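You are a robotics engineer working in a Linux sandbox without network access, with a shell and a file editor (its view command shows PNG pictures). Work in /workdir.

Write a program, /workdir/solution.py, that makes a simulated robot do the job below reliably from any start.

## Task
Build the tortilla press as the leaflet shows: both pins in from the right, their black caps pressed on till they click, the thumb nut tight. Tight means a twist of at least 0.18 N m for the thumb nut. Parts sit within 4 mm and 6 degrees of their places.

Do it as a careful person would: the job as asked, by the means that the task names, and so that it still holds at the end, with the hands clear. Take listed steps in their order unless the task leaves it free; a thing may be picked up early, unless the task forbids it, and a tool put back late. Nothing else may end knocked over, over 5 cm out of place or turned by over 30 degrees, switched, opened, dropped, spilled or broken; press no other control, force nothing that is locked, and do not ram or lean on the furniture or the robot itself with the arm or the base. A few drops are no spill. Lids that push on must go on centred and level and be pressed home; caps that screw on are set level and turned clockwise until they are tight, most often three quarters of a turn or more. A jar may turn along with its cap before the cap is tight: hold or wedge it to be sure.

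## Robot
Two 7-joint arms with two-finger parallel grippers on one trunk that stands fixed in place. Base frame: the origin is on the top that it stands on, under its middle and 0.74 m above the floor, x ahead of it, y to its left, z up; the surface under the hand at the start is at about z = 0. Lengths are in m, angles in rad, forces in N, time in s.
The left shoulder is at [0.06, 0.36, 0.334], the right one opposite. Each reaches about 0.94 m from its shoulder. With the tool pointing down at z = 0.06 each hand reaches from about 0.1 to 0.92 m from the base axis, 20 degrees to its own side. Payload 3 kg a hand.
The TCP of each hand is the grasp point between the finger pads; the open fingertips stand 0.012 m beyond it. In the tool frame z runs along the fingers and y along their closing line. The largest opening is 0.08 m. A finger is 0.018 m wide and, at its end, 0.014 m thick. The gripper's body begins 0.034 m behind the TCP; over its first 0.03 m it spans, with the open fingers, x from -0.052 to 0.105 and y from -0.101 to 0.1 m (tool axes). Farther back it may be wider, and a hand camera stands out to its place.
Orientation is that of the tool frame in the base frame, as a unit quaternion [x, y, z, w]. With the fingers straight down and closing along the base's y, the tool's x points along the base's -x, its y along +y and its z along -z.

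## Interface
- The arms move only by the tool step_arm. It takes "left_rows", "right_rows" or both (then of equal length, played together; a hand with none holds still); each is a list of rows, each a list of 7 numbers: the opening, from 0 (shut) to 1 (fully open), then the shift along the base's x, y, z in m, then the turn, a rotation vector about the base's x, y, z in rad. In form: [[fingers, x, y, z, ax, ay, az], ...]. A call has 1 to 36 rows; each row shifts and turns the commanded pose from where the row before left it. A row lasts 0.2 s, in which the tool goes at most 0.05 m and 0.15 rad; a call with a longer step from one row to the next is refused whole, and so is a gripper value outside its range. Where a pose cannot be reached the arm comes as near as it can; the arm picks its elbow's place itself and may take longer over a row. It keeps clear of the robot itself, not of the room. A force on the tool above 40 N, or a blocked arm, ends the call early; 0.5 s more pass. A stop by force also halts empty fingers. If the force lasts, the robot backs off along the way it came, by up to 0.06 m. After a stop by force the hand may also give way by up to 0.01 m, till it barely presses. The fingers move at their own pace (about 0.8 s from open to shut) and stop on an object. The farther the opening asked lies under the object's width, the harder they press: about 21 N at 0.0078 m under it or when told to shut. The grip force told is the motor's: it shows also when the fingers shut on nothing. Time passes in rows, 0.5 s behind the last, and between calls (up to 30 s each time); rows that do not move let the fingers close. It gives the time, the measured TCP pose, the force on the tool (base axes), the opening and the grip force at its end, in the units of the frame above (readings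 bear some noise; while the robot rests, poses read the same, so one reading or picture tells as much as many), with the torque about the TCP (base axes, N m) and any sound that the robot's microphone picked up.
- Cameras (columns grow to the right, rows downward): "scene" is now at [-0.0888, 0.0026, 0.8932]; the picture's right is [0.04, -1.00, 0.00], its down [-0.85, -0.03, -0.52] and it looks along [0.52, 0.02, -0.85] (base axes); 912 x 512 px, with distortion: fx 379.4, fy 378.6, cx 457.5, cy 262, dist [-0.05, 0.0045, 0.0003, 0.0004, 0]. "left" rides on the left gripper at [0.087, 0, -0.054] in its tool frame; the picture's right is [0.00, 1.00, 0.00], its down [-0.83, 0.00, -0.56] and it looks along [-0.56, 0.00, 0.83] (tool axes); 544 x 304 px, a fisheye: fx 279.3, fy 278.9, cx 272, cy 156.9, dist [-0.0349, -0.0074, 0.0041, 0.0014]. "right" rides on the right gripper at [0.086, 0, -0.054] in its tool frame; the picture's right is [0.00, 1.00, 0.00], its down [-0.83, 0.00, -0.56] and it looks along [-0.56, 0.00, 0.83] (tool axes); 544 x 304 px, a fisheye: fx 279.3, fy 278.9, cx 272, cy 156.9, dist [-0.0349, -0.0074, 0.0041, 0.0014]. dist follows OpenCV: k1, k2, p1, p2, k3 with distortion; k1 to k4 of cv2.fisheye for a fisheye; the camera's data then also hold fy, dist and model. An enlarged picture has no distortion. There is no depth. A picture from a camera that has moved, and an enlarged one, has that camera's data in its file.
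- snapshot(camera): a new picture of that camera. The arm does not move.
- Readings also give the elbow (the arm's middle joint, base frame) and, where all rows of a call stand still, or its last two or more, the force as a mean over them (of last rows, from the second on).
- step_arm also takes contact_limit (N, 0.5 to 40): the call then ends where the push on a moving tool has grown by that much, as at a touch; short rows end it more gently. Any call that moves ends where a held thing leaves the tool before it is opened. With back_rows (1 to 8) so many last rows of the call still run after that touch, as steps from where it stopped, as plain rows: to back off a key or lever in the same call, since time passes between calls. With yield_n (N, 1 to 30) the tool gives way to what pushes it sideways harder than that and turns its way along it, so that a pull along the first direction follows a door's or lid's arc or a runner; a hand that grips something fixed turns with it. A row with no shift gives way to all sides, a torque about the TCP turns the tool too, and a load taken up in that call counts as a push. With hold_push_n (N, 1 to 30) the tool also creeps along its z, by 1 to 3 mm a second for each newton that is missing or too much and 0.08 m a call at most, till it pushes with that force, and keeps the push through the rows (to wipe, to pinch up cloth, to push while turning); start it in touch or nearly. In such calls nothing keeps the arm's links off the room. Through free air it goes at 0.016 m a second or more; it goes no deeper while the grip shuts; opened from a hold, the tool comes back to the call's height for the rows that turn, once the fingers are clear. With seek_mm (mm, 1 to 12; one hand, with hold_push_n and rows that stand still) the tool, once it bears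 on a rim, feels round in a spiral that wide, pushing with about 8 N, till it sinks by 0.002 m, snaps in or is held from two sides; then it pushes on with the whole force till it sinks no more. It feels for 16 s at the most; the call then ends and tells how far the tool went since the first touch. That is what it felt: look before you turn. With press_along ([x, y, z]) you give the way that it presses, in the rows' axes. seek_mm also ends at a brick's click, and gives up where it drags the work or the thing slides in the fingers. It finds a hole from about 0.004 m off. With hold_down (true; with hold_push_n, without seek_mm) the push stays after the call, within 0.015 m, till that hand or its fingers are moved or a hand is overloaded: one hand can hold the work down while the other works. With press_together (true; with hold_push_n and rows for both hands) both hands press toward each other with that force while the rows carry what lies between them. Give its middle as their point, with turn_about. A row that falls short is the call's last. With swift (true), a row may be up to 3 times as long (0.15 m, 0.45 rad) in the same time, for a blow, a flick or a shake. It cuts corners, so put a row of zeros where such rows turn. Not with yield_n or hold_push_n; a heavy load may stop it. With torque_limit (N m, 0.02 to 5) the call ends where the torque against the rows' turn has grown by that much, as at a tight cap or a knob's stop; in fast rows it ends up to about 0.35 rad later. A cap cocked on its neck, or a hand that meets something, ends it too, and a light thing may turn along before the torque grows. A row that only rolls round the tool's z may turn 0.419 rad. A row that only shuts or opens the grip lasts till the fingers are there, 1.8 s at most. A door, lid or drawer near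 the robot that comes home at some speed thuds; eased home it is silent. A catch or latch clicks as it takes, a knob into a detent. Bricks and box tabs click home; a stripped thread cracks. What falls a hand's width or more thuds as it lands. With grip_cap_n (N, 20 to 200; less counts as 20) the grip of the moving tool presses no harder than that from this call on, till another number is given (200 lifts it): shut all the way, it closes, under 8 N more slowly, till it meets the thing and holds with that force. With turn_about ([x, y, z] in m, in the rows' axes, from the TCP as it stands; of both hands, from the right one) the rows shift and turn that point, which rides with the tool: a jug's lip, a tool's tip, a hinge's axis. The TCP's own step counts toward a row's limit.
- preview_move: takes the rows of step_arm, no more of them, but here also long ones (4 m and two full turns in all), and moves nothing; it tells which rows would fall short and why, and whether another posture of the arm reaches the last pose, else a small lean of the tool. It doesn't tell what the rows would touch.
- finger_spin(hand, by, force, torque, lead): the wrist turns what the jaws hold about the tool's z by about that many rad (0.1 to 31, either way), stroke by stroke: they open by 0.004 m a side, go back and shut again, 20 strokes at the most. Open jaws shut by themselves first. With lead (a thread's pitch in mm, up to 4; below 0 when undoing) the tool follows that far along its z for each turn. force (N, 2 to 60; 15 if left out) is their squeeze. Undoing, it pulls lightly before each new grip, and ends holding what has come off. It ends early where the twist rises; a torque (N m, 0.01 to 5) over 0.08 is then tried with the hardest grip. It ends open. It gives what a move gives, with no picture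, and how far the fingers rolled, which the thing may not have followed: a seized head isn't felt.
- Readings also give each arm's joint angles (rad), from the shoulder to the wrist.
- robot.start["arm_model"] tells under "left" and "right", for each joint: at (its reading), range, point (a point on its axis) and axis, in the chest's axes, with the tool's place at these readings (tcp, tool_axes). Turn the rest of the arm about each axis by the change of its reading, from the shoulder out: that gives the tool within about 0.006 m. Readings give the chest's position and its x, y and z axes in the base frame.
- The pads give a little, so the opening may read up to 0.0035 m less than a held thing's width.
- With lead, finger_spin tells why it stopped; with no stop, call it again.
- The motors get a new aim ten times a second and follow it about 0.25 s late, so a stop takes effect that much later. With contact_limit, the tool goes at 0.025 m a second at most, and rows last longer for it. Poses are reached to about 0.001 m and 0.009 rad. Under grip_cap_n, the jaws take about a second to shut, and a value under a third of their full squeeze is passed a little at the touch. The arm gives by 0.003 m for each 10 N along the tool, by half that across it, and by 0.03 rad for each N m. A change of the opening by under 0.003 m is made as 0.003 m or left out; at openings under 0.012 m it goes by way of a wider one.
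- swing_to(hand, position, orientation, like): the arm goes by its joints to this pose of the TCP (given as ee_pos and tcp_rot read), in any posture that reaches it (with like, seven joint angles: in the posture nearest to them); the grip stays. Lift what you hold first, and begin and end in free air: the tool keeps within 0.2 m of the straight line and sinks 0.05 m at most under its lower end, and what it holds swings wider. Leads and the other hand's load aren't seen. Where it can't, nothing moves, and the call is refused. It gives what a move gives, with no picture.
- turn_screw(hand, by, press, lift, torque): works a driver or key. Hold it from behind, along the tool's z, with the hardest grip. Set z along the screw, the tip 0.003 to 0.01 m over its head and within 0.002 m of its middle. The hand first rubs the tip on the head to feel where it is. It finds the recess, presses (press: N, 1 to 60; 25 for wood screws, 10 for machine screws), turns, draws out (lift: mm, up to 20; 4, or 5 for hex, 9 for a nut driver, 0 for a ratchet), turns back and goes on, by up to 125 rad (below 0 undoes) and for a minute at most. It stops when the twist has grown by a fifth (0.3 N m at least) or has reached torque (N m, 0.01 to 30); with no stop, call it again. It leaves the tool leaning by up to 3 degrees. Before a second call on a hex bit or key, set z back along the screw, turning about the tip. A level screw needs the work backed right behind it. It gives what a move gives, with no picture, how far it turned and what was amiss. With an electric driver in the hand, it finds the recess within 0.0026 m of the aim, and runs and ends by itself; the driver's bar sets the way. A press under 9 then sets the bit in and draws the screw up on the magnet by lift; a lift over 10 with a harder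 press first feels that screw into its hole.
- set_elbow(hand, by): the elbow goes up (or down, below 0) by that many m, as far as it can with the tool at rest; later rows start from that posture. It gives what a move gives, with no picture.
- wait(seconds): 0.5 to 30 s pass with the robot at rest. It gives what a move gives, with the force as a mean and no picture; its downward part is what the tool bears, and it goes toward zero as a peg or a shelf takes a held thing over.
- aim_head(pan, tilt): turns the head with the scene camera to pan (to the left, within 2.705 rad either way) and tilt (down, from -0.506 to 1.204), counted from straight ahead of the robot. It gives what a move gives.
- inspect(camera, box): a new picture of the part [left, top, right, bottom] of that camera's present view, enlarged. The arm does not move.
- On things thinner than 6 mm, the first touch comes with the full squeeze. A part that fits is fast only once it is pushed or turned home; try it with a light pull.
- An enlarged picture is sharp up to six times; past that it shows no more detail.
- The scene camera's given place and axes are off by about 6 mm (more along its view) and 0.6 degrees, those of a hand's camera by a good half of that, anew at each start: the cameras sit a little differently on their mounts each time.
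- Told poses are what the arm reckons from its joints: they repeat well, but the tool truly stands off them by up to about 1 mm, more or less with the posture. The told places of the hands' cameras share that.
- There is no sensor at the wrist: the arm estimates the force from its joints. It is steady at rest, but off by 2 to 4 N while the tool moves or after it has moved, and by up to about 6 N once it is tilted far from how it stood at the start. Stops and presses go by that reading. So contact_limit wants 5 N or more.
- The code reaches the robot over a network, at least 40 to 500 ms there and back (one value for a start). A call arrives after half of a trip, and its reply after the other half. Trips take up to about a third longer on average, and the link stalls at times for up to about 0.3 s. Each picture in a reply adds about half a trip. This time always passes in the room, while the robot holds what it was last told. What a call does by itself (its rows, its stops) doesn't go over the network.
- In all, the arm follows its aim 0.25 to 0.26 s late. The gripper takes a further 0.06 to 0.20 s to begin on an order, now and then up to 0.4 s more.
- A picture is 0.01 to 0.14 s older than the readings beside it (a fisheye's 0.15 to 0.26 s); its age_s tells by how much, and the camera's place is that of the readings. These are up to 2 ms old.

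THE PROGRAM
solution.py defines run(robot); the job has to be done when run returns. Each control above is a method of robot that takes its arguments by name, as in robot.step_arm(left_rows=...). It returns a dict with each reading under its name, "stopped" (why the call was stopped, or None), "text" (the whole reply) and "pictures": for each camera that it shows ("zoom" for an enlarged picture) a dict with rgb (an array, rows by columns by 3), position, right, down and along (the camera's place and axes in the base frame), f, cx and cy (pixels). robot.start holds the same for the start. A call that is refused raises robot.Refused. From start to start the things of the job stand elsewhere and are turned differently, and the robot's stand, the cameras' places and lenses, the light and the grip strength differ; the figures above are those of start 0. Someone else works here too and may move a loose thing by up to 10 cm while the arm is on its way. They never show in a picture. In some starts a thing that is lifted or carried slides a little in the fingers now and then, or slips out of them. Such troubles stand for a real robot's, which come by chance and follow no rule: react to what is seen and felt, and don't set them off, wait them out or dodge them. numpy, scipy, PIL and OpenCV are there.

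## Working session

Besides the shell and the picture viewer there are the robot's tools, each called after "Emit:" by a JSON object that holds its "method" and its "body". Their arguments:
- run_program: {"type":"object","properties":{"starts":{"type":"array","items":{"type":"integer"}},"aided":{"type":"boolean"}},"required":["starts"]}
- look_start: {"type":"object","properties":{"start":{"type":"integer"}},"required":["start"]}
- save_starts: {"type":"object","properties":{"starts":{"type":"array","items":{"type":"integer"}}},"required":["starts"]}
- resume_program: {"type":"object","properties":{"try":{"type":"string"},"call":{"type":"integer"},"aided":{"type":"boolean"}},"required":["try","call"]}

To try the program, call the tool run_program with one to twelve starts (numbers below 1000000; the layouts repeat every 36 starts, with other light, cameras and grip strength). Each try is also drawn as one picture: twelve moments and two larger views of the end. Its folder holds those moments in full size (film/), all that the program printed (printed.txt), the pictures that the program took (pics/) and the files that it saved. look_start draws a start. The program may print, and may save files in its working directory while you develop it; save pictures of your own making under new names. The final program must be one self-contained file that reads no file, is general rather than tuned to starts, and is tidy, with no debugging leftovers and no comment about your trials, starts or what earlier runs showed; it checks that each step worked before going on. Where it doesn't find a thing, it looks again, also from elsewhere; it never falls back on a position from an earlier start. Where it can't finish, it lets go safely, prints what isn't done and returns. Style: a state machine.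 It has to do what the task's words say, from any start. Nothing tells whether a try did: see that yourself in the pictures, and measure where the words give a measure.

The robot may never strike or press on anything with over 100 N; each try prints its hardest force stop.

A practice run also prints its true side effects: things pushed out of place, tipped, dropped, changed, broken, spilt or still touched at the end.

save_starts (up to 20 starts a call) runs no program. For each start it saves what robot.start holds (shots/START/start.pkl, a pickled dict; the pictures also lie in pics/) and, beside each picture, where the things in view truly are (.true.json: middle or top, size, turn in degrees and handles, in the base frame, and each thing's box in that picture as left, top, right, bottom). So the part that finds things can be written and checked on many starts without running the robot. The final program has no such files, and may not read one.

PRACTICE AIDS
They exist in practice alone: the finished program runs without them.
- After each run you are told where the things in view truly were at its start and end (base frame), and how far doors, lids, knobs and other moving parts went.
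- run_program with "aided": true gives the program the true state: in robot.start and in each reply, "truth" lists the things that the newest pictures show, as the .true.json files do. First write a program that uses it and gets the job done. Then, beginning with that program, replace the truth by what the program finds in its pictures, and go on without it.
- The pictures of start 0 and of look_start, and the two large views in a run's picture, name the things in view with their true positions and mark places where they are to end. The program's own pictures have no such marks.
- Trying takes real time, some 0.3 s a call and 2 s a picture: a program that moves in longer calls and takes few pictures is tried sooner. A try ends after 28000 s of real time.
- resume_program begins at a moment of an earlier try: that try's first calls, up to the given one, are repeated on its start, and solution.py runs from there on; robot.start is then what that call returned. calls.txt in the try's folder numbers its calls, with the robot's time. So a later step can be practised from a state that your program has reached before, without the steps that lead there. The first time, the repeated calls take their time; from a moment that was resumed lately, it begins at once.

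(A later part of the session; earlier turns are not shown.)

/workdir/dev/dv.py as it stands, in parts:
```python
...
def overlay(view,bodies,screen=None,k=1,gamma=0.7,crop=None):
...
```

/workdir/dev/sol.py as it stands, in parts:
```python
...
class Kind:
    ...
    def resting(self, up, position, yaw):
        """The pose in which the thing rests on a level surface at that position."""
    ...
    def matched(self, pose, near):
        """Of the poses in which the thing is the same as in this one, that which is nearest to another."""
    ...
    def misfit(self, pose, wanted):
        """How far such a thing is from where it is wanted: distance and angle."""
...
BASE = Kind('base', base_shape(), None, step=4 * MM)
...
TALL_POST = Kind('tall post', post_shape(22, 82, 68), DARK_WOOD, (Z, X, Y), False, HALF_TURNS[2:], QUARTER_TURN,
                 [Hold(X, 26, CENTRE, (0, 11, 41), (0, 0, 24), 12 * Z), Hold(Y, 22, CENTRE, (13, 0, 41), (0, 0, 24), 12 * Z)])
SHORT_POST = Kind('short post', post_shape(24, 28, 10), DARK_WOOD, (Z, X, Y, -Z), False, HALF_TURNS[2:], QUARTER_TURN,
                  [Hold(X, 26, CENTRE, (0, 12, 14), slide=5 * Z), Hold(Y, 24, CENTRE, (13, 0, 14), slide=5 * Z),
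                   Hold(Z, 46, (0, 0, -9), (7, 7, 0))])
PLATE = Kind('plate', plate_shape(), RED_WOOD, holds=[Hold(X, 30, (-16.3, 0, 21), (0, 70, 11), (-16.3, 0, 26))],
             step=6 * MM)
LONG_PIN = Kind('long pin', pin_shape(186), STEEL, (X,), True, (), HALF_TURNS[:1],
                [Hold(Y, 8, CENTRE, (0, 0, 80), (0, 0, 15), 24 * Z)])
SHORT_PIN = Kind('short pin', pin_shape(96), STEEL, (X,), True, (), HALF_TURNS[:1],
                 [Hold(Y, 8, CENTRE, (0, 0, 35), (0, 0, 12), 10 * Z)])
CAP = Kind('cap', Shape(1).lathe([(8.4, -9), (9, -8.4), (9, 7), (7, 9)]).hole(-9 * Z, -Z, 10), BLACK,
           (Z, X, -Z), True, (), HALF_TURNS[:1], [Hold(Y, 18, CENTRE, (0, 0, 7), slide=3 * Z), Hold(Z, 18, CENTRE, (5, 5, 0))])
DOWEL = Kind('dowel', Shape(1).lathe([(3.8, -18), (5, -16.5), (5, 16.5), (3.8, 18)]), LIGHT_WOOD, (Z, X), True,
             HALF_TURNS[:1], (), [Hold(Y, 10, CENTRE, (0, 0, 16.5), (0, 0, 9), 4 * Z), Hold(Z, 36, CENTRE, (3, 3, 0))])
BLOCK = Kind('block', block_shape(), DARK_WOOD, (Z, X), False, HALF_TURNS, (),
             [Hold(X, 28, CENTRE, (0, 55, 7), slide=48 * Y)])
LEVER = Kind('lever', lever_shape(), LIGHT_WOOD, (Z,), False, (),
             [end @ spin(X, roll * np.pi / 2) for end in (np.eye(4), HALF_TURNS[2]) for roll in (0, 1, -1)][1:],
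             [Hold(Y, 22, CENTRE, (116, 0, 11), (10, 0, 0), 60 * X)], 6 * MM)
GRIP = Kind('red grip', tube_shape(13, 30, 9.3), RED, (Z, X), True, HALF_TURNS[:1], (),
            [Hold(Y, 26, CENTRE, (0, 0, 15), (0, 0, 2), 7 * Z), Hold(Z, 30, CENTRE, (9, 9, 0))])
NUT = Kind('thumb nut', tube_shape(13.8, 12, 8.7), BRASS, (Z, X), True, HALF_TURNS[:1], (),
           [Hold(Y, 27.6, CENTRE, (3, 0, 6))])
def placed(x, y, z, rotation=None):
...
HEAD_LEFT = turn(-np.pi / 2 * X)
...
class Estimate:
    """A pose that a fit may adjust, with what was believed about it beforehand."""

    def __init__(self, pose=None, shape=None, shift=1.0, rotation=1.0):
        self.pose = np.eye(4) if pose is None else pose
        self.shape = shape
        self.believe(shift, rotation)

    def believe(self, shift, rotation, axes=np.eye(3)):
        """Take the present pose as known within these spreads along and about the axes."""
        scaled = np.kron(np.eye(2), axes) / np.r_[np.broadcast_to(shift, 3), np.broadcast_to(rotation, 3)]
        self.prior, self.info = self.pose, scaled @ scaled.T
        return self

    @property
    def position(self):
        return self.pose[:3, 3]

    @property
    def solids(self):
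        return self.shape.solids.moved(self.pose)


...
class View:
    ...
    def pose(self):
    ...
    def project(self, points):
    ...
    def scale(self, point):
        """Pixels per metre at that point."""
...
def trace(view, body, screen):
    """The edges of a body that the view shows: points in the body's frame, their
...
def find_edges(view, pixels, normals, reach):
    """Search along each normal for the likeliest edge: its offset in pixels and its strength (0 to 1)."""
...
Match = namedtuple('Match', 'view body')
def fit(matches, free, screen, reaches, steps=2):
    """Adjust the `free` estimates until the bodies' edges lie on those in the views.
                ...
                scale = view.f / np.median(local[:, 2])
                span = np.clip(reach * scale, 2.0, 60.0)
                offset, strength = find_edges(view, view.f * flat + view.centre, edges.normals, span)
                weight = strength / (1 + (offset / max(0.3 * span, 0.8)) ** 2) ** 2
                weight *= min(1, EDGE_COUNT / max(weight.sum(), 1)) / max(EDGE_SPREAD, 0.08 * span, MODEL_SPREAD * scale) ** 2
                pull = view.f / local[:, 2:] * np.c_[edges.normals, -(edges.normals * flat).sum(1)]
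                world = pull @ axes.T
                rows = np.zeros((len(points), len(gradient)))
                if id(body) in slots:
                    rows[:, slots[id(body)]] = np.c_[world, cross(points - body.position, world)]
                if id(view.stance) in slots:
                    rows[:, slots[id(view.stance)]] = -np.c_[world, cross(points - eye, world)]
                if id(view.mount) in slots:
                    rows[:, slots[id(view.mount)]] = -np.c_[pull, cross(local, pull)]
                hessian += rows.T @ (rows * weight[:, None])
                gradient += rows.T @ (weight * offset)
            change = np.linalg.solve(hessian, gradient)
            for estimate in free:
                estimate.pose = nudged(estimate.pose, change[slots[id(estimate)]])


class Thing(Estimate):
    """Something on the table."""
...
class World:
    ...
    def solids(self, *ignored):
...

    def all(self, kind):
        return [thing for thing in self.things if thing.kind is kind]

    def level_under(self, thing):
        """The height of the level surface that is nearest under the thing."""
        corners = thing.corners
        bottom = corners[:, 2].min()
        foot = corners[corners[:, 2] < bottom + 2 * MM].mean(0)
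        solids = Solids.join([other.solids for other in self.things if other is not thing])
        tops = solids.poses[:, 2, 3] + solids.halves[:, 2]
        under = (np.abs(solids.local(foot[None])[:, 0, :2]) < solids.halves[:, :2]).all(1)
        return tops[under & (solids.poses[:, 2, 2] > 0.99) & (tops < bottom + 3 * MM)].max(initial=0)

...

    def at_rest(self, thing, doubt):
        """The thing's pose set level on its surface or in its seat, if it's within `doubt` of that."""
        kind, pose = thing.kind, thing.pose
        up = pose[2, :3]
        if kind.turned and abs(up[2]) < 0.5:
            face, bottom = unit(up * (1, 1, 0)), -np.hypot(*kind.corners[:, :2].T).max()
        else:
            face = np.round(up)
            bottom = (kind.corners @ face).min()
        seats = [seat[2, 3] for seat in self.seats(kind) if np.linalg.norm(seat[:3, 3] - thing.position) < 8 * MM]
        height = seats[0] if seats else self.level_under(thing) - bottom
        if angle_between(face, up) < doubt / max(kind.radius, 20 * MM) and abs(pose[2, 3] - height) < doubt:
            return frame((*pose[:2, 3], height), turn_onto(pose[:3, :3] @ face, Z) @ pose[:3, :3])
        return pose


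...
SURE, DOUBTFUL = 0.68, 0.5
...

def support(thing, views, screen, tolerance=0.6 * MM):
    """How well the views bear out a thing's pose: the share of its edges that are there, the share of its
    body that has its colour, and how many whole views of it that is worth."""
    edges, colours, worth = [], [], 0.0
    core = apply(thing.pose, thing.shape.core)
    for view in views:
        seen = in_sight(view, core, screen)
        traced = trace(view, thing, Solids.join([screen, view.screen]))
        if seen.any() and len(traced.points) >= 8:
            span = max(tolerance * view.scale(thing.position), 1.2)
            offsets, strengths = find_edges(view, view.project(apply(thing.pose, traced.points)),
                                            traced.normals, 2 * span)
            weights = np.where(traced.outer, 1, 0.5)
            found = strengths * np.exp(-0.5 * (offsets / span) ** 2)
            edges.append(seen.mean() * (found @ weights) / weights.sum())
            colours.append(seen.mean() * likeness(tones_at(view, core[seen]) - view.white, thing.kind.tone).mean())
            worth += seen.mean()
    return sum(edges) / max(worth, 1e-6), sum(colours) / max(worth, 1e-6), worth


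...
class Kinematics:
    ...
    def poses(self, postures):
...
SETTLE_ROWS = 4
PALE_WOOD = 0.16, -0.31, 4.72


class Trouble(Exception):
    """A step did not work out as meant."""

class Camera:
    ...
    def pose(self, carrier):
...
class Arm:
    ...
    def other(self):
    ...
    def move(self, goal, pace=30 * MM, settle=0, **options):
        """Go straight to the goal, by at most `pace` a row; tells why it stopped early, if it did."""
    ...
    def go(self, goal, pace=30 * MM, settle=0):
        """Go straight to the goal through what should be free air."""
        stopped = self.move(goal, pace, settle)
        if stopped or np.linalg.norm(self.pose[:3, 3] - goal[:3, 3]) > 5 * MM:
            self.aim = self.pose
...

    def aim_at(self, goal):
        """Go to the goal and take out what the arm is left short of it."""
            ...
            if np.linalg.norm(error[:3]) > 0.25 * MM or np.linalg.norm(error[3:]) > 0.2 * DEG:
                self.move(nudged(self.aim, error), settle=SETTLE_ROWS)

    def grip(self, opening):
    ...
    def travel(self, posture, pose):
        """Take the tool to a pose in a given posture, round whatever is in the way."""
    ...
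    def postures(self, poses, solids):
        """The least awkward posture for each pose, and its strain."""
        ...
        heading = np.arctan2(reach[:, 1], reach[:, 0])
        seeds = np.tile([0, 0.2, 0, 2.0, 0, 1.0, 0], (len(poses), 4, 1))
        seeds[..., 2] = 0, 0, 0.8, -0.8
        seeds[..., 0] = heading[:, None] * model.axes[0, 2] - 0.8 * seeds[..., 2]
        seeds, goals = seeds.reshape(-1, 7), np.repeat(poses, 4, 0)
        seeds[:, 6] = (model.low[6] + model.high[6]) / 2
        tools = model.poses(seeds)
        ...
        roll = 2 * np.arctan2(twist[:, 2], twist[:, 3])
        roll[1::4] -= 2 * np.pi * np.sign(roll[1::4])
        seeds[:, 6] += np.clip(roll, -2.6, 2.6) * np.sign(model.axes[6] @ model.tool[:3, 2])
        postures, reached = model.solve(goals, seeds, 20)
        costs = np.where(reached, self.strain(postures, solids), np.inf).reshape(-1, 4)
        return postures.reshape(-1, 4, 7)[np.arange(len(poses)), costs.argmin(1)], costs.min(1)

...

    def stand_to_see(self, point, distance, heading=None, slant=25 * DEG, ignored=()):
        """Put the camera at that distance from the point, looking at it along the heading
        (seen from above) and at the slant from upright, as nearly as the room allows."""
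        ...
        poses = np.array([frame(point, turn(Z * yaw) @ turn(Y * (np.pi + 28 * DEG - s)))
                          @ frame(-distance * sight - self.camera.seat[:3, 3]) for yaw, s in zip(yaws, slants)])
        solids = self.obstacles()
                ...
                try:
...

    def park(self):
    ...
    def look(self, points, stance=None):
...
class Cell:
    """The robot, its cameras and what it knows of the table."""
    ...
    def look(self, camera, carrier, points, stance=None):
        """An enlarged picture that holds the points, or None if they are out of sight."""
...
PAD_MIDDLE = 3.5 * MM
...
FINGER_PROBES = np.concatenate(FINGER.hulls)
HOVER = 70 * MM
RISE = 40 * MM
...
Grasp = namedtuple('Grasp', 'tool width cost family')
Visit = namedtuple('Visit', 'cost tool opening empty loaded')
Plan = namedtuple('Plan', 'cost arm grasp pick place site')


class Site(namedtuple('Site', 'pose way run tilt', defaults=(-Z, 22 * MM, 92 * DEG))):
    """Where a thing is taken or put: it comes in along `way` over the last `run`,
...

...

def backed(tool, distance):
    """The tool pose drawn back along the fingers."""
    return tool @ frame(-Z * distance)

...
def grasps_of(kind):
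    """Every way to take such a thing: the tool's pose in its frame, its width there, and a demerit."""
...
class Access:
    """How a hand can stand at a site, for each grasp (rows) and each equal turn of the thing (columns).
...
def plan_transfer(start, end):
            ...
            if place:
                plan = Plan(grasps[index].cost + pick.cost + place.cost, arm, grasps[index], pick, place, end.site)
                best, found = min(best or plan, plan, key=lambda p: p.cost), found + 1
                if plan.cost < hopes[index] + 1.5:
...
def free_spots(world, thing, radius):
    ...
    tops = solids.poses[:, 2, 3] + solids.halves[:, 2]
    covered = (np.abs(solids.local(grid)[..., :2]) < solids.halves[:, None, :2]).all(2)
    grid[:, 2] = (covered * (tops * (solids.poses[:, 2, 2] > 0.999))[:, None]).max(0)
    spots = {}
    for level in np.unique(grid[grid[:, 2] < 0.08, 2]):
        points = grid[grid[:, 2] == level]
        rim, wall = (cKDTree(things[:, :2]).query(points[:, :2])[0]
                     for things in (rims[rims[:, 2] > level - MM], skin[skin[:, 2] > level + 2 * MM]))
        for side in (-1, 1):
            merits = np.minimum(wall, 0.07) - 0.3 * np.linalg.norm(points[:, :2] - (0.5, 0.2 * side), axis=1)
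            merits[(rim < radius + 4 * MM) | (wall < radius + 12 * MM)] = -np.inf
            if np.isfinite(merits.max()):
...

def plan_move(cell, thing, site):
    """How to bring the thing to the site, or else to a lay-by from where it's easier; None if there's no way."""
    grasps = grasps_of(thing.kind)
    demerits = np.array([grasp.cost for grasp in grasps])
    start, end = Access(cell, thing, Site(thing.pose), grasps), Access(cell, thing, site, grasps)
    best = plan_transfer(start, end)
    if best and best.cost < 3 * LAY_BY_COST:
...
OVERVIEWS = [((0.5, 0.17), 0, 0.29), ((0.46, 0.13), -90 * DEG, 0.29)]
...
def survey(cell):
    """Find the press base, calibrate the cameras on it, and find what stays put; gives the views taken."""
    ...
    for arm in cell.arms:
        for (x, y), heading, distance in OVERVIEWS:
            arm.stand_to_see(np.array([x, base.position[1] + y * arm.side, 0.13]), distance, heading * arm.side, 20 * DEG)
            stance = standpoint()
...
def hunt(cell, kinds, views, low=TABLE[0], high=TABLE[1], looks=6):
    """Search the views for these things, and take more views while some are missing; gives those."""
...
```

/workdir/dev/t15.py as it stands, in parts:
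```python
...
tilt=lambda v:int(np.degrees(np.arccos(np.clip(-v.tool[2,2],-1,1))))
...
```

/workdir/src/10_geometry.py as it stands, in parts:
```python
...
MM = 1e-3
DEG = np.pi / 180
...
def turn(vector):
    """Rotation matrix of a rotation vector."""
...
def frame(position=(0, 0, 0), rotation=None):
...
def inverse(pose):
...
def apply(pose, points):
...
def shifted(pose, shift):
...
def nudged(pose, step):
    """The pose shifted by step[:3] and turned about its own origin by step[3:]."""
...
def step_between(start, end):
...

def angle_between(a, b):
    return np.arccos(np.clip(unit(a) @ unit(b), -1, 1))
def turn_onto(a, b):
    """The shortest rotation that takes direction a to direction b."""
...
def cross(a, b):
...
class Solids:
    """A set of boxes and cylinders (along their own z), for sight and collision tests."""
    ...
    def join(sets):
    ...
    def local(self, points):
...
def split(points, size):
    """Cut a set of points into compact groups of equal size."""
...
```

```bash
cd /workdir; export OMP_NUM_THREADS=1
python3 - <<'EOF'
def sub(p,*pairs):
    s=open(p).read()
    for a,b in pairs:
        assert a in s,(p,a)
        s=s.replace(a,b)
    open(p,'w').write(s)
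sub('/workdir/src/60_motion.py',
('''        seeds = np.tile([0, 0.2, 0, 2.0, 0, 1.0, 0], (len(poses), 4, 1))
        seeds[..., 2] = 0, 0, 0.8, -0.8
        seeds[..., 0] = heading[:, None] * model.axes[0, 2] - 0.8 * seeds[..., 2]
        seeds, goals = seeds.reshape(-1, 7), np.repeat(poses, 4, 0)
''','''        count = len(SEEDS) - 2 * (np.linalg.norm(reach[:, :2], axis=1).min() > 0.36)
        seeds = np.tile(SEEDS[:count], (len(poses), 1, 1))
        seeds[..., 0] += heading[:, None] * model.axes[0, 2]
        seeds, goals = seeds.reshape(-1, 7), np.repeat(poses, count, 0)
'''),
("roll[1::4] -= 2 * np.pi * np.sign(roll[1::4])","roll[1::count] -= 2 * np.pi * np.sign(roll[1::count])"),
("np.inf).reshape(-1, 4)\n        return postures.reshape(-1, 4, 7)","np.inf).reshape(-1, count)\n        return postures.reshape(-1, count, 7)"),
("PALE_WOOD = 0.16, -0.31, 4.72\n","""PALE_WOOD = 0.16, -0.31, 4.72
SEEDS = np.array([(0, 0.2, 0, 2, 0, 1, 0)] * 2 + [(-0.64 * side, 0.2, 0.8 * side, 2, 0, 1, 0) for side in (1, -1)]
                 + [(0, 0.3, 0, 2.8, 2.6 * side, 0.1, 0) for side in (1, -1)])
Load = namedtuple('Load', 'thing grasp')
"""),
('''                self.move(nudged(self.aim, error), settle=SETTLE_ROWS)
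''','''                self.move(nudged(goal, error), settle=SETTLE_ROWS)
                self.aim = goal
'''))
sub('/workdir/src/70_grasps.py',
("HOVER = 70 * MM","HOVER = 60 * MM"),
("defaults=(-Z, 22 * MM, 92 * DEG)","defaults=(-Z, 4 * MM, 92 * DEG)"),
('''    covered = (np.abs(solids.local(grid)[..., :2]) < solids.halves[:, None, :2]).all(2)
    grid[:, 2] = (covered * (tops * (solids.poses[:, 2, 2] > 0.999))[:, None]).max(0)
    spots = {}
''','''    covered = (np.abs(solids.local(grid)[..., :2]) < solids.halves[:, None, :2]).all(2)
    firm = (solids.poses[:, 2, 2] > 0.999) & (solids.halves[:, :2].min(1) > 14.5 * MM)
    grid[:, 2] = (covered * (tops * firm)[:, None]).max(0)
    for seat in world.seats(TALL_POST) + world.seats(DOWEL):
        grid = grid[np.linalg.norm(grid[:, :2] - seat[:2, 3], axis=1) > 0.04]
    spots = {}
'''),
("merits[(rim < radius + 4 * MM)","merits[(rim < min(radius + 4 * MM, 0.05))"),
('''def plan_move(cell, thing, site):
    """How to bring the thing to the site, or else to a lay-by from where it's easier; None if there's no way."""
    grasps = grasps_of(thing.kind)
    demerits = np.array([grasp.cost for grasp in grasps])
    start, end = Access(cell, thing, Site(thing.pose), grasps), Access(cell, thing, site, grasps)
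''','''def grasps_for(thing):
    """The grasps of its kind; for an angular thing that leans, also those that take it as if it lay flat."""
    grasps, up = grasps_of(thing.kind), thing.pose[2, :3]
    face = np.round(up / np.abs(up).max() * 0.6)
    if thing.kind.turned or not 8 * DEG < angle_between(face, up) < 30 * DEG:
        return grasps
    flat = frame(Z * 0, turn_onto(face, up))
    return grasps + [Grasp(flat @ tool, width + 3 * MM, cost + 2, (family, 'askew')) for tool, width, cost, family in grasps]


def origin_of(world, thing):
    """The site where a thing lies; out of a seat it has to be drawn some way."""
    seats = world.seats(thing.kind) + [world.base.pose @ step.seat for step in STEPS if step.kind is thing.kind]
    seated = any(np.linalg.norm(seat[:3, 3] - thing.position) < 20 * MM for seat in seats)
    return Site(thing.pose, run=22 * MM) if seated else Site(thing.pose)


def plan_move(cell, thing, site, beside=None):
    """How to bring the thing to the site, or else to a lay-by from where it's easier; None if there's no way."""
    grasps = grasps_for(thing)
    demerits = np.array([grasp.cost for grasp in grasps])
    start, end = Access(cell, thing, origin_of(cell.world, thing), grasps), Access(cell, thing, site, grasps, beside)
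'''),
("Plan = namedtuple('Plan', 'cost arm grasp pick place site')","Plan = namedtuple('Plan', 'cost arm grasp origin pick site place')"),
('''Plan(grasps[index].cost + pick.cost + place.cost, arm, grasps[index], pick, place, end.site)''','''Plan(grasps[index].cost + pick.cost + place.cost, arm, grasps[index],
                            start.site, pick, end.site, place)'''),
("flat = frame(Z * 0, turn_onto(face, up))","flat = frame(rotation=turn_onto(face, up))"))
sub('/workdir/src/35_world.py',
('''    def all(self, kind):''','''    @property
    def base(self):
        return self.all(BASE)[0]

    def all(self, kind):'''))
sub('/workdir/src/30_fit.py',
('''        self.shape = shape
        self.believe''','''        self.shape, self.riders = shape, []
        self.believe'''),
('''    @property
    def position(self):
        return self.pose[:3, 3]
''','''    def move_to(self, pose):
        """Give it a new pose, and take along what rides on it."""
        for rider in self.riders:
            rider.pose = pose @ inverse(self.pose) @ rider.pose
        self.pose = pose

    @property
    def position(self):
        return self.pose[:3, 3]
'''),
('''                if id(body) in slots:
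                    rows[:, slots[id(body)]] = np.c_[world, cross(points - body.position, world)]
''','''                for mover in free:
                    if body is mover or body in mover.riders:
                        rows[:, slots[id(mover)]] = np.c_[world, cross(points - mover.position, world)]
'''),
("estimate.pose = nudged(estimate.pose, change[slots[id(estimate)]])","estimate.move_to(nudged(estimate.pose, change[slots[id(estimate)]]))"))
s=open('/workdir/src/20_parts.py').read()
s+='''
Step = namedtuple('Step', 'name kind seat way run short anchor')


def step(name, kind, seat, way, run, short=0, anchor=None):
    """One part of the leaflet: its seat on the base, and the way and length (mm) of its going in.
    The fingers let go of it `short` of its seat. `anchor` names the part that it goes into or onto."""
    return Step(name, kind, seat, way, run * MM, short * MM, anchor)


STEPS = [
    step('left tall post', TALL_POST, placed(-98, 23.5, 73), -Z, 18),
    step('right tall post', TALL_POST, placed(-98, -23.5, 73), -Z, 18),
    step('left short post', SHORT_POST, placed(102.3, 68, 46), -Z, 18),
    step('right short post', SHORT_POST, placed(102.3, -68, 46), -Z, 18),
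    step('plate', PLATE, placed(24.3, 0, 42), -Z, 28, 3.5),
    step('long pin', LONG_PIN, placed(102.3, -1, 42, HEAD_LEFT), -Y, 174, 90, 'left short post'),
    step('cap of the long pin', CAP, placed(102.3, -89, 42, HEAD_LEFT.T), Y, 14, 3, 'long pin'),
    step('left dowel', DOWEL, placed(8, 38, 74), -Z, 18, 0, 'plate'),
    step('right dowel', DOWEL, placed(8, -38, 74), -Z, 18, 0, 'plate'),
    step('pressure block', BLOCK, placed(8, 0, 81), -Z, 18, 0, 'plate'),
    step('lever', LEVER, placed(6.1, 0, 99), -Z, 26),
    step('short pin', SHORT_PIN, placed(-98, -1.5, 99.5, HEAD_LEFT), -Y, 84, 37, 'left tall post'),
    step('cap of the short pin', CAP, placed(-98, -43.5, 99.5, HEAD_LEFT.T), Y, 14, 3, 'short pin'),
    step('red grip', GRIP, placed(108.8, 0, 125), -Z, 41, 0, 'lever'),
    step('thumb nut', NUT, placed(108.8, 0, 146), -Z, 11, 10, 'lever'),
]
'''
open('/workdir/src/20_parts.py','w').write(s)
EOF
cat > src/85_sight.py <<'EOF'


# ---------------------------------------------------------------- close looks

PLAIN = 0.5


def around(points, margin):
    return np.concatenate([points + margin * side * axis for side in (-1, 1) for axis in (X, Y, Z)])


def confirm(thing, views, screen, reaches):
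    """Fit a thing within what is believed of it; gives how well the views then bear it out."""
    fit([Match(view, thing) for view in views], [thing], screen, np.array(reaches) * MM)
    edges, colour, _ = support(thing, views, screen)
    thing.score = edges * min(1, 0.5 + colour)
    return thing.score


def resight(world, thing, views):
    """Bring a loose thing's pose up to date from close views; tells whether it's still about there."""
    kind, screen = thing.kind, world.solids(thing)
    guesses = [thing.pose] + [thing.pose @ alike for alike in kind.lookalikes if kind.radius < 0.04 or kind is LEVER]
    fits = []
    for guess in guesses:
        free = Thing(kind, guess).believe(3 * MM, min(15 * DEG, 6 * MM / kind.radius))
        confirm(free, views, screen, [5, 4, 3, 2, 1.5, 1])
        rest = Thing(kind, world.at_rest(free, 3 * MM, thing))
        if rest.pose is not free.pose:
            rest.believe((3 * MM, 3 * MM, 0.2 * MM), (0.05 * DEG, 0.05 * DEG, 5 * DEG))
            rest.score = confirm(rest, views, screen, [3, 2, 1.5, 1]) + 0.05
        fits += [free, rest]
    best = max(fits, key=lambda fitted: fitted.score)
    if best.score > PLAIN:
        thing.pose, thing.score = best.pose, best.score
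    return best.score > PLAIN


def sight_load(arm, view):
    """Bring up to date how the load sits in the fingers; tells whether the view shows it there."""
    thing, tool = arm.load.thing, arm.pose
    screen, best = arm.cell.world.solids(thing), None
    slips = [(0, 0, 0)] + list(itertools.product((0, 5 * MM), (0, 4 * MM, 9 * MM), np.array([0, 12, -12, 30, -30]) * DEG))[1:]
    for number, (aside, down, pitch) in enumerate(slips):
        pivot = tool @ frame((aside, 0, PAD_MIDDLE + down), turn(Y * pitch)) @ frame(-Z * PAD_MIDDLE)
        guess = Thing(thing.kind, pivot @ arm.load.grasp)
        loose = 3 if number else 1
        guess.believe(np.array([1.5 * loose, 0.7, loose]) * MM, np.array([1.5, 3 * loose, 1.5]) * DEG, tool[:3, :3])
        confirm(guess, [view], screen, [3, 2, 1.5, 1, 0.7, 0.5])
        best = max(best or guess, guess, key=lambda fitted: fitted.score)
        if best.score > SURE:
            break
    if best.score > PLAIN:
        thing.pose, thing.score = best.pose, best.score
        arm.load = Load(thing, inverse(tool) @ best.pose)
    return best.score > PLAIN


def register(world, views, ignored):
    """Set the press, with all that is built into it, where these views show it; gives how well they do."""
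    base = world.base
    base.move_to(BASE.resting(Z, base.position * (1, 1, 0), np.arctan2(*base.pose[1::-1, 0])))
    base.believe(np.array([2, 2, 0.6]) * MM, np.array([0.08, 0.08, 0.6]) * DEG)
    press = [base, *base.riders]
    matches = [Match(view, thing) for thing in press for view in views]
    fit(matches, [base], world.solids(ignored, *press), np.array([3, 2, 1.5, 1, 0.7, 0.5]) * MM)
    shares = np.array([edges_found(thing, view, world.solids(ignored, thing)) for view, thing in matches])
    return (shares[:, 0].sum() + 6) / (shares[:, 1].sum() + 10)
EOF
cat > src/90_job.py <<'EOF'


# ---------------------------------------------------------------- the job

ENTRY_GAP = 4 * MM
TOUCH = 8
SEATING_PUSH = 14
ATTEMPTS = 8
PARTS = [LONG_PIN, SHORT_PIN, TALL_POST, TALL_POST, PLATE, LEVER, BLOCK, GRIP, NUT,
         SHORT_POST, SHORT_POST, CAP, CAP, DOWEL, DOWEL]


class Job:
    """The state machine. Each state is a method that returns the next one."""

    def __init__(self, robot):
        self.cell = Cell(robot)
        self.world = self.cell.world
        self.built, self.troubles = {}, Counter()
        self.part = self.plan = self.views = None

    def run(self):
        state = self.survey_table
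        while state:
            state = self.advance(state)

    def advance(self, state):
        return state()

    @property
    def step(self):
        return STEPS[len(self.built)]

    @property
    def arm(self):
        return self.plan.arm

    def seat(self, step):
        """The step's site with the part all the way in, following the part that it goes into."""
        base = self.world.base.pose
        site = Site(base @ step.seat, base[:3, :3] @ step.way, step.run + ENTRY_GAP, (3 if step.kind is NUT else 92) * DEG)
        if step.anchor:
            meant = base @ next(other.seat for other in STEPS if other.name == step.anchor)
            mouth = site.mouth(step.kind)
            site = site._replace(pose=shifted(site.pose, apply(self.built[step.anchor].pose @ inverse(meant), mouth) - mouth))
        return site

    def goal(self):
        """The site where the fingers are to let go of the present part."""
        site, short = self.seat(self.step), self.step.short
        return site._replace(pose=shifted(site.pose, -site.way * short), run=site.run - short)

    # -------- finding and taking a part

    def survey_table(self):
        hunt(self.cell, PARTS, survey(self.cell))
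        for thing in self.world.things:
            if thing.kind.holds:
                thing.pose = self.world.at_rest(thing, 3 * MM)
        return self.choose

    def choose(self):
        if len(self.built) == len(STEPS):
            return self.finish
        loose = [thing for thing in self.world.all(self.step.kind) if thing not in self.built.values()]
        site = self.goal()
        plans = [(plan, thing) for thing in ([self.part] if self.part in loose else loose)
                 for plan in [plan_move(self.cell, thing, site)] if plan]
        if not plans:
            raise Trouble(f'no way to take the {self.step.name}')
        self.plan, self.part = min(plans, key=lambda pair: pair[0].cost)
        self.direct = self.plan.site is site
        return self.approach

    def approach(self):
        """Come over the part and look at it from two heights."""
        arm, part, pick = self.arm, self.part, self.plan.pick
        arm.other.park()
        arm.grip(pick.opening)
        arm.travel(pick.empty, backed(pick.tool, HOVER))
        planned, stance, views = self.plan.origin.pose, Estimate(), []
        for height in (HOVER, HOVER / 2):
            arm.go(backed(part.pose @ inverse(planned) @ pick.tool, height), settle=1)
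            views.append(arm.look(around(part.corners, 8 * MM), stance))
            if not resight(self.world, part, views):
                raise Trouble(f'the {self.step.name} is not where it was')
            change = step_between(planned, part.pose)
            if np.linalg.norm(change[:3]) > 4 * MM or np.linalg.norm(change[3:]) > 7 * DEG:
                arm.go(backed(arm.aim, HOVER - height))
                return self.choose
        return self.grasp

    def grasp(self):
        arm, part, plan = self.arm, self.part, self.plan
        tool = part.pose @ inverse(plan.origin.pose) @ plan.pick.tool
        arm.aim_at(backed(tool, HOVER / 2))
        if arm.move(tool, contact_limit=TOUCH, settle=2) and distance(arm.pose, tool) > 2.5 * MM:
            raise Trouble(f'the hand met something on its way to the {self.step.name}')
        arm.grip(0)
        if not -4 * MM < arm.width - plan.grasp.width < 3 * MM:
            raise Trouble(f'the fingers did not get hold of the {self.step.name}')
        off_centre = (inverse(arm.pose) @ tool)[1, 3]
        arm.load = Load(part, frame(-Y * off_centre) @ inverse(arm.pose) @ part.pose)
        arm.go(plan.origin.above @ arm.aim, pace=15 * MM, settle=1)
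        return self.carry

    # -------- putting it in

    def look_at_load(self, mouth=None):
        arm, part = self.arm, self.part
        points = part.corners if mouth is None else np.r_[part.corners, around(mouth[None], 25 * MM)]
        view = arm.look(around(points, 5 * MM))
        if not sight_load(arm, view):
            raise Trouble(f'the {self.step.name} is not seen in the fingers')
        view.screen = Solids.join([view.screen, part.solids])
        return view

    def carry(self):
        arm, part = self.arm, self.part
        self.look_at_load()
        site = self.goal() if self.direct else self.plan.site
        held = Grasp(inverse(arm.load.grasp), self.plan.grasp.width, 0, None)
        place = Access(self.cell, part, site, [held], leeway=2 * MM).best(arm)
        if not place:
            raise Trouble(f'the {self.step.name} cannot be put in as it is held')
        self.plan = self.plan._replace(site=site, place=place)
        arm.travel(place.loaded, site.above @ place.tool)
        return self.line_up if self.direct else self.lay_down

    def tool_for(self, site):
        """The pose of the tool in which its load is at the site."""
        return self.part.kind.matched(site.pose, self.part.pose) @ inverse(self.arm.load.grasp)

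    def lay_down(self):
        arm, site = self.arm, self.plan.site
        self.look_at_load()
        tool = self.tool_for(site)
        arm.aim_at(site.entry @ tool)
        arm.move(shifted(tool, -Z * 0.5 * MM), contact_limit=TOUCH, settle=2)
        self.let_go()
        return self.choose

    def line_up(self):
        """Bring the part before its hole, measuring it against the press."""
        arm, step, views = self.arm, self.step, []
        for _ in range(4):
            views = views[:1] + [self.look_at_load(self.goal().mouth(step.kind))]
            if register(self.world, views, self.part) < PLAIN:
                raise Trouble('the press is not where it was')
            if step.anchor:
                anchor = self.built[step.anchor].believe(0.7 * MM, 0.7 * DEG)
                confirm(anchor, views, self.world.solids(anchor, self.part), [2, 1.5, 1, 0.7])
            site = self.goal()
            tool = site.entry @ self.tool_for(site)
            if distance(arm.pose, tool) < 0.3 * MM:
                break
            arm.aim_at(tool)
        self.plan = self.plan._replace(site=site)
        return self.insert

    def still_to_go(self):
        site = self.plan.site
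        return (site.pose[:3, 3] - self.part.position) @ site.way

    def insert(self):
        arm, site = self.arm, self.plan.site
        arm.move(shifted(arm.aim, site.way * (site.run + 0.5 * MM)), pace=5 * MM, contact_limit=TOUCH, settle=2)
        if self.still_to_go() > 2 * MM:
            raise Trouble(f'the {self.step.name} does not go in')
        self.let_go()
        return self.verify

    def let_go(self):
        arm = self.arm
        arm.load = None
        arm.grip(self.plan.place.opening)
        arm.go(backed(arm.aim, HOVER), pace=15 * MM, settle=1)

    def verify(self):
        arm, part, step = self.arm, self.part, self.step
        views = [arm.look(around(part.corners, 20 * MM))]
        register(self.world, views, part)
        seat = self.seat(step).pose
        part.pose = part.kind.matched(seat, seat)
        score = confirm(part.believe(1.5 * MM, 2 * DEG), views, self.world.solids(part), [4, 3, 2, 1.5, 1, 0.7])
        off, askew = part.kind.misfit(part.pose, seat)
        if score < PLAIN or off > 2.5 * MM or askew > 4 * DEG:
            raise Trouble(f'the {step.name} is not in its place')
        self.built[step.name] = part
        self.world.base.riders.append(part)
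        return self.choose

    def finish(self):
        for arm in self.cell.arms:
            arm.park()


def run(robot):
    Job(robot).run()
EOF
python3 - <<'EOF'
def sub(p,*pairs):
    s=open(p).read()
    for a,b in pairs:
        assert a in s,(p,a)
        s=s.replace(a,b)
    open(p,'w').write(s)
sub('/workdir/src/10_geometry.py',('''def angle_between''','''def distance(a, b):
    return np.linalg.norm(a[:3, 3] - b[:3, 3])


def angle_between'''))
sub('/workdir/src/60_motion.py',("np.linalg.norm(self.pose[:3, 3] - goal[:3, 3]) > 5 * MM","distance(self.pose, goal) > 5 * MM"),
("def stand_to_see(self, point, distance,","def stand_to_see(self, point, range_,"),("at that distance from","at that range from"),("frame(-distance * sight","frame(-range_ * sight"))
sub('/workdir/src/70_grasps.py',("def backed(tool, distance):","def backed(tool, length):"),("frame(-Z * distance)","frame(-Z * length)"))
sub('/workdir/src/80_survey.py',("heading, distance in OVERVIEWS","heading, range_ in OVERVIEWS"),("0.13]), distance, heading","0.13]), range_, heading"))
sub('/workdir/src/35_world.py',("def level_under(self, thing):","def level_under(self, thing, *ignored):"),("if other is not thing])","if other not in (thing, *ignored)])"),
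("def at_rest(self, thing, doubt):","def at_rest(self, thing, doubt, *ignored):"),("self.level_under(thing) -","self.level_under(thing, *ignored) -"))
sub('/workdir/src/40_find.py',('''def support(thing, views, screen, tolerance=0.6 * MM):''','''def edges_found(thing, view, screen, tolerance=0.6 * MM):
    """How many of the thing's edge points the view bears out, and how many it should show."""
    traced = trace(view, thing, Solids.join([screen, view.screen]))
    if len(traced.points) < 8:
        return 0, 0
    points = apply(thing.pose, traced.points)
    span = max(tolerance * view.scale(points.mean(0)), 1.2)
    offsets, strengths = find_edges(view, view.project(points), traced.normals, 2 * span)
    weights = np.where(traced.outer, 1, 0.5)
    return strengths * np.exp(-0.5 * (offsets / span) ** 2) @ weights, weights.sum()


def support(thing, views, screen, tolerance=0.6 * MM):'''),
('''        traced = trace(view, thing, Solids.join([screen, view.screen]))
        if seen.any() and len(traced.points) >= 8:
            span = max(tolerance * view.scale(thing.position), 1.2)
            offsets, strengths = find_edges(view, view.project(apply(thing.pose, traced.points)),
                                            traced.normals, 2 * span)
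            weights = np.where(traced.outer, 1, 0.5)
            found = strengths * np.exp(-0.5 * (offsets / span) ** 2)
            edges.append(seen.mean() * (found @ weights) / weights.sum())
''','''        found, expected = edges_found(thing, view, screen, tolerance)
        if seen.any() and expected:
            edges.append(seen.mean() * found / expected)
'''))
EOF
cat > dev/harness.py <<'EOF'
"""Development wrapper: logs calls and fits, saves checkpoints. solution.py: from harness import run"""
import sys, os, json, pickle, time, traceback
sys.path.insert(0,'/workdir/dev')
import sol; from sol import *
from dv import overlay
np.set_printoptions(precision=2,suppress=True,linewidth=200)
CFG=json.load(open('/workdir/dev/cfg.json'))
LOG=None; T0=time.time()
def log(*a):
    if LOG: print(*a,file=LOG,flush=True)
    else: print(*a)
def mm(v): return (np.asarray(v)*1000).round(1)
def show(d): return f'{mm(d[:3])} {(np.asarray(d[3:])/DEG).round(1)}'
class Proxy:
    def __init__(s,robot,n=0): s.robot,s.n,s.start,s.Refused=robot,n,robot.start,robot.Refused
    def __getattr__(s,name):
        def call(**k):
            s.n+=1
            try: r=getattr(s.robot,name)(**k)
            except s.Refused as e: log(f'  #{s.n} {name} REFUSED {e}'); raise
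            if name!='inspect':
                o={a:b for a,b in k.items() if not a.endswith('rows') and a not in('like','orientation','position','hand')}
                for h in('left','right'):
                    if k.get('hand')==h or h+'_rows' in k:
                        rows=np.array(k.get(h+'_rows',[[0]*7])); m=f"{len(rows)}r {mm(rows[:,1:4].sum(0))}" if h+'_rows' in k else name
                        log(f"  #{s.n} t{r['t']:.0f} {h[0]} {m} {o or ''} -> {mm(r[h+'_ee_pos'])} F{np.round(r[h+'_ft_force'],1)} w{r[h+'_gripper_width']*1000:.1f}",r['stopped'] or '',*[f'{a}={b}' for a,b in r.items() if a not in KNOWN and not a.startswith(('left_','right_'))])
                if name=='finger_spin' or r['stopped'] or 'seek_mm' in k or 'click' in r['text']: log('     ',' | '.join(l for l in r['text'].split('\n') if not l.startswith(('left_','right_','t:','chest','head')))[:600])
            return r
        return call
KNOWN={'stopped','text','t','pictures','truth','chest position','chest axes','head pan, tilt'}
GLOB={id(v):k for k,v in vars(sol).items() if isinstance(v,Kind)}; GLOB.update({id(v.shape):k+'.shape' for k,v in vars(sol).items() if isinstance(v,Kind)})
class P(pickle.Pickler):
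    def persistent_id(s,o): return 'robot' if isinstance(o,Proxy) else GLOB.get(id(o))
class U(pickle.Unpickler):
    robot=None
    def persistent_load(s,k): return s.robot if k=='robot' else eval(k,vars(sol))
def load(path,robot=None):
    u=U(open(path,'rb')); u.robot=robot; return u.load()
def save(obj,path): P(open(path,'wb')).dump(obj)
ROBOT=None; N=[0]
def picture(tag,view,bodies,screen):
    N[0]+=1; os.makedirs('ov',exist_ok=True)
    cv2.imwrite(f'ov/{ROBOT.n if ROBOT else 0:04}_{tag}.jpg',overlay(view,bodies,screen)[...,::-1])
def wrap():
    r0,s0,g0,c0,p0=sol.resight,sol.sight_load,sol.register,sol.confirm,sol.plan_move
    def keep(tag,*a):
        if CFG.get('keep'): os.makedirs('fits',exist_ok=True); save(a,f'fits/{ROBOT.n:04}_{tag}.pkl')
    def resight(world,thing,views):
        keep('see',world,thing,views); b=thing.pose; ok=r0(world,thing,views)
        log(f'   resight {thing.kind.name} {ok} {thing.score:.2f} d',show(step_between(b,thing.pose)),'at',mm(thing.position),thing.pose[:3,2].round(2)); picture('see',views[-1],[thing],world.solids(thing)); return ok
    def sight_load(arm,view):
        keep('load',arm,view); b=arm.load.grasp; ok=s0(arm,view); t=arm.load.thing
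        log(f'   load {ok} {t.score:.2f} d',show(step_between(b,arm.load.grasp))); picture('load',view,[t],arm.cell.world.solids(t)); return ok
    def register(world,views,ignored):
        keep('reg',world,views,ignored); b=world.base.pose; s=g0(world,views,ignored)
        log(f'   register {s:.2f} d',show(step_between(b,world.base.pose)),'at',mm(world.base.position)); picture('reg',views[-1],[world.base,*world.base.riders],Solids.join([views[-1].screen,ignored.solids])); return s
    def confirm(thing,views,screen,reaches):
        b=thing.pose; s=c0(thing,views,screen,reaches)
        if sys._getframe(1).f_code.co_name not in('resight','sight_load'):
            log(f'   confirm {thing.kind.name} {s:.2f} d',show(step_between(b,thing.pose))); picture('conf',views[-1],[thing],screen)
        return s
    def plan_move(cell,thing,site,*a):
        t=time.time(); p=p0(cell,thing,site,*a); tilt=lambda v:int(np.degrees(np.arccos(np.clip(-v.tool[2,2],-1,1)))+.5)
        log(f'   plan {thing.kind.name} {mm(thing.position)} {time.time()-t:.0f}s',p and f'{p.arm.name} {p.cost:.1f} g {p.grasp.cost:.1f} {p.grasp.family} pick {p.pick.cost:.1f}/{tilt(p.pick)} place {p.place.cost:.1f}/{tilt(p.place)} {"" if p.site is site else mm(p.site.pose[:3,3])}'); return p
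    sol.resight,sol.sight_load,sol.register,sol.confirm,sol.plan_move=resight,sight_load,register,confirm,plan_move
def run(robot):
    global LOG,ROBOT
    LOG=open('log.txt','w'); wrap(); ROBOT=robot=Proxy(robot); os.makedirs('ck',exist_ok=True)
    sol.print=lambda *a:(log('PRINT',*a),print(*a))
    if 'arm_model' not in robot.start or robot.start['t']>0:
        robot.n=int(os.path.basename(CFG['ck']).split('_')[0]); job,name=load(CFG['ck'],robot); state=getattr(job,CFG.get('state') or name)
    else: job=Job(robot); state=job.survey_table
    try:
        if CFG.get('exp'):
            g=dict(globals(),job=job,robot=robot); exec(open(CFG['exp']).read(),g); return
        while state:
            name=state.__name__; st=STEPS[len(job.built)].name if len(job.built)<len(STEPS) else 'end'
            log(f'== #{robot.n} {name} [{st}] real {time.time()-T0:.0f} cpu {time.process_time():.0f}')
            save((job,name),f'ck/{robot.n:04}_{name}.pkl')
            if CFG.get('stop')==[st,name]: break
            state=job.advance(state)
    except Exception:
        log(traceback.format_exc()); print(traceback.format_exc()[-300:])
    log(f'== #{robot.n} end real {time.time()-T0:.0f} cpu {time.process_time():.0f}')
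EOF
cat > cfg.py <<'EOF'
import sys,json,subprocess
subprocess.run(['python3','/workdir/build.py'])
c={}
for a in sys.argv[1:]:
    k,v=a.split('=',1); c[k]=v.split(',') if k=='stop' else v
if 'ck' in c:
    import glob; r,n=c['ck'].split('/')[:2]; f=sorted(glob.glob(f'/workdir/runs/{r}*/ck/{int(n):04}_{c.pop("at","")}*'),key=lambda f:__import__('os').path.getmtime(f)); c['ck']=f[0]; print(f)
json.dump(c,open('/workdir/dev/cfg.json','w'))
open('/workdir/solution.py','w').write("import sys\nsys.path.insert(0,'/workdir/dev')\nfrom harness import run\n")
EOF
python3 cfg.py keep=1 "stop=long pin,choose"; cd dev; python3 -c "import harness"
sed -i 's/range(0,1)//' t15.py; python3 t15.py 1 21 30
```

```text
start 1
 block       0 [398. 141.  12.] [-0.   -0.37  0.93] 1.5s None
 red grip    0 [205. 275.  15.] [-0. -0.  1.] 4.3s right 4.0 g 0.7 pick 2.8/29 place 0.4/30 cam [-0.6 -0.6]
 total 27
start 21
 plate       0 [ 394. -360.   13.] [ 0.   -0.07  1.  ] 1.7s right 4.7 g 0.0 pick 1.2/16 place 0.2/19 cam [-0.9  0. ]
 plate       1 [ 420. -200.   16.] [0. 0. 1.] 0.2s right 2.8 g 0.5 pick 0.2/0 place 2.1/0 cam [ 0. -1.]
 cap         0 [ 655. -292.   15.] [-0. -0.  1.] 9.7s right 4.8 g 0.7 pick 0.3/0 place 0.5/0 cam [-1.   0.3]
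 cap         1 [430. -35.  61.] [0. 0. 1.] 0.9s right 2.8 g 0.8 pick 1.7/70 place 0.4/20 cam [ 0.  -0.9]
cap missing
 thumb nut   0 [321. 389.  12.] [-0.42  0.    0.91] 12.6s left 5.3 g 1.4 pick 1.6/14 place 0.4/10 cam [-0.5  0.9]
 thumb nut   1 [ 480. -200.   12.] [0. 0. 1.] 1.2s right 1.6 g 1.2 pick 0.3/0 place 0.2/0 cam [-0.9 -0.5]
 total 39
start 30
 cap         0 [ 603. -291.   15.] [ 0. -0.  1.] 9.8s right 4.8 g 0.9 pick 0.3/0 place 0.3/0 cam [-1.   0.3]
 cap         1 [430. -35.  61.] [0. 0. 1.] 1.0s right 2.8 g 0.8 pick 1.7/70 place 0.4/19 cam [ 0.  -0.9]
 block       0 [222. 350.   7.] [ 0. -0.  1.] 1.3s left 4.5 g 1.3 pick 2.5/0 place 0.7/0 cam [-0.  1.]
 thumb nut   0 [370. 435.  10.] [0.   0.27 0.96] 11.0s left 5.7 g 1.2 pick 1.6/6 place 0.9/20 cam [0.2 0.9]
 thumb nut   1 [490. 195.  12.] [0. 0. 1.] 0.9s left 1.7 g 1.2 pick 0.3/0 place 0.1/0 cam [-0.9  0.5]
 total 36
```

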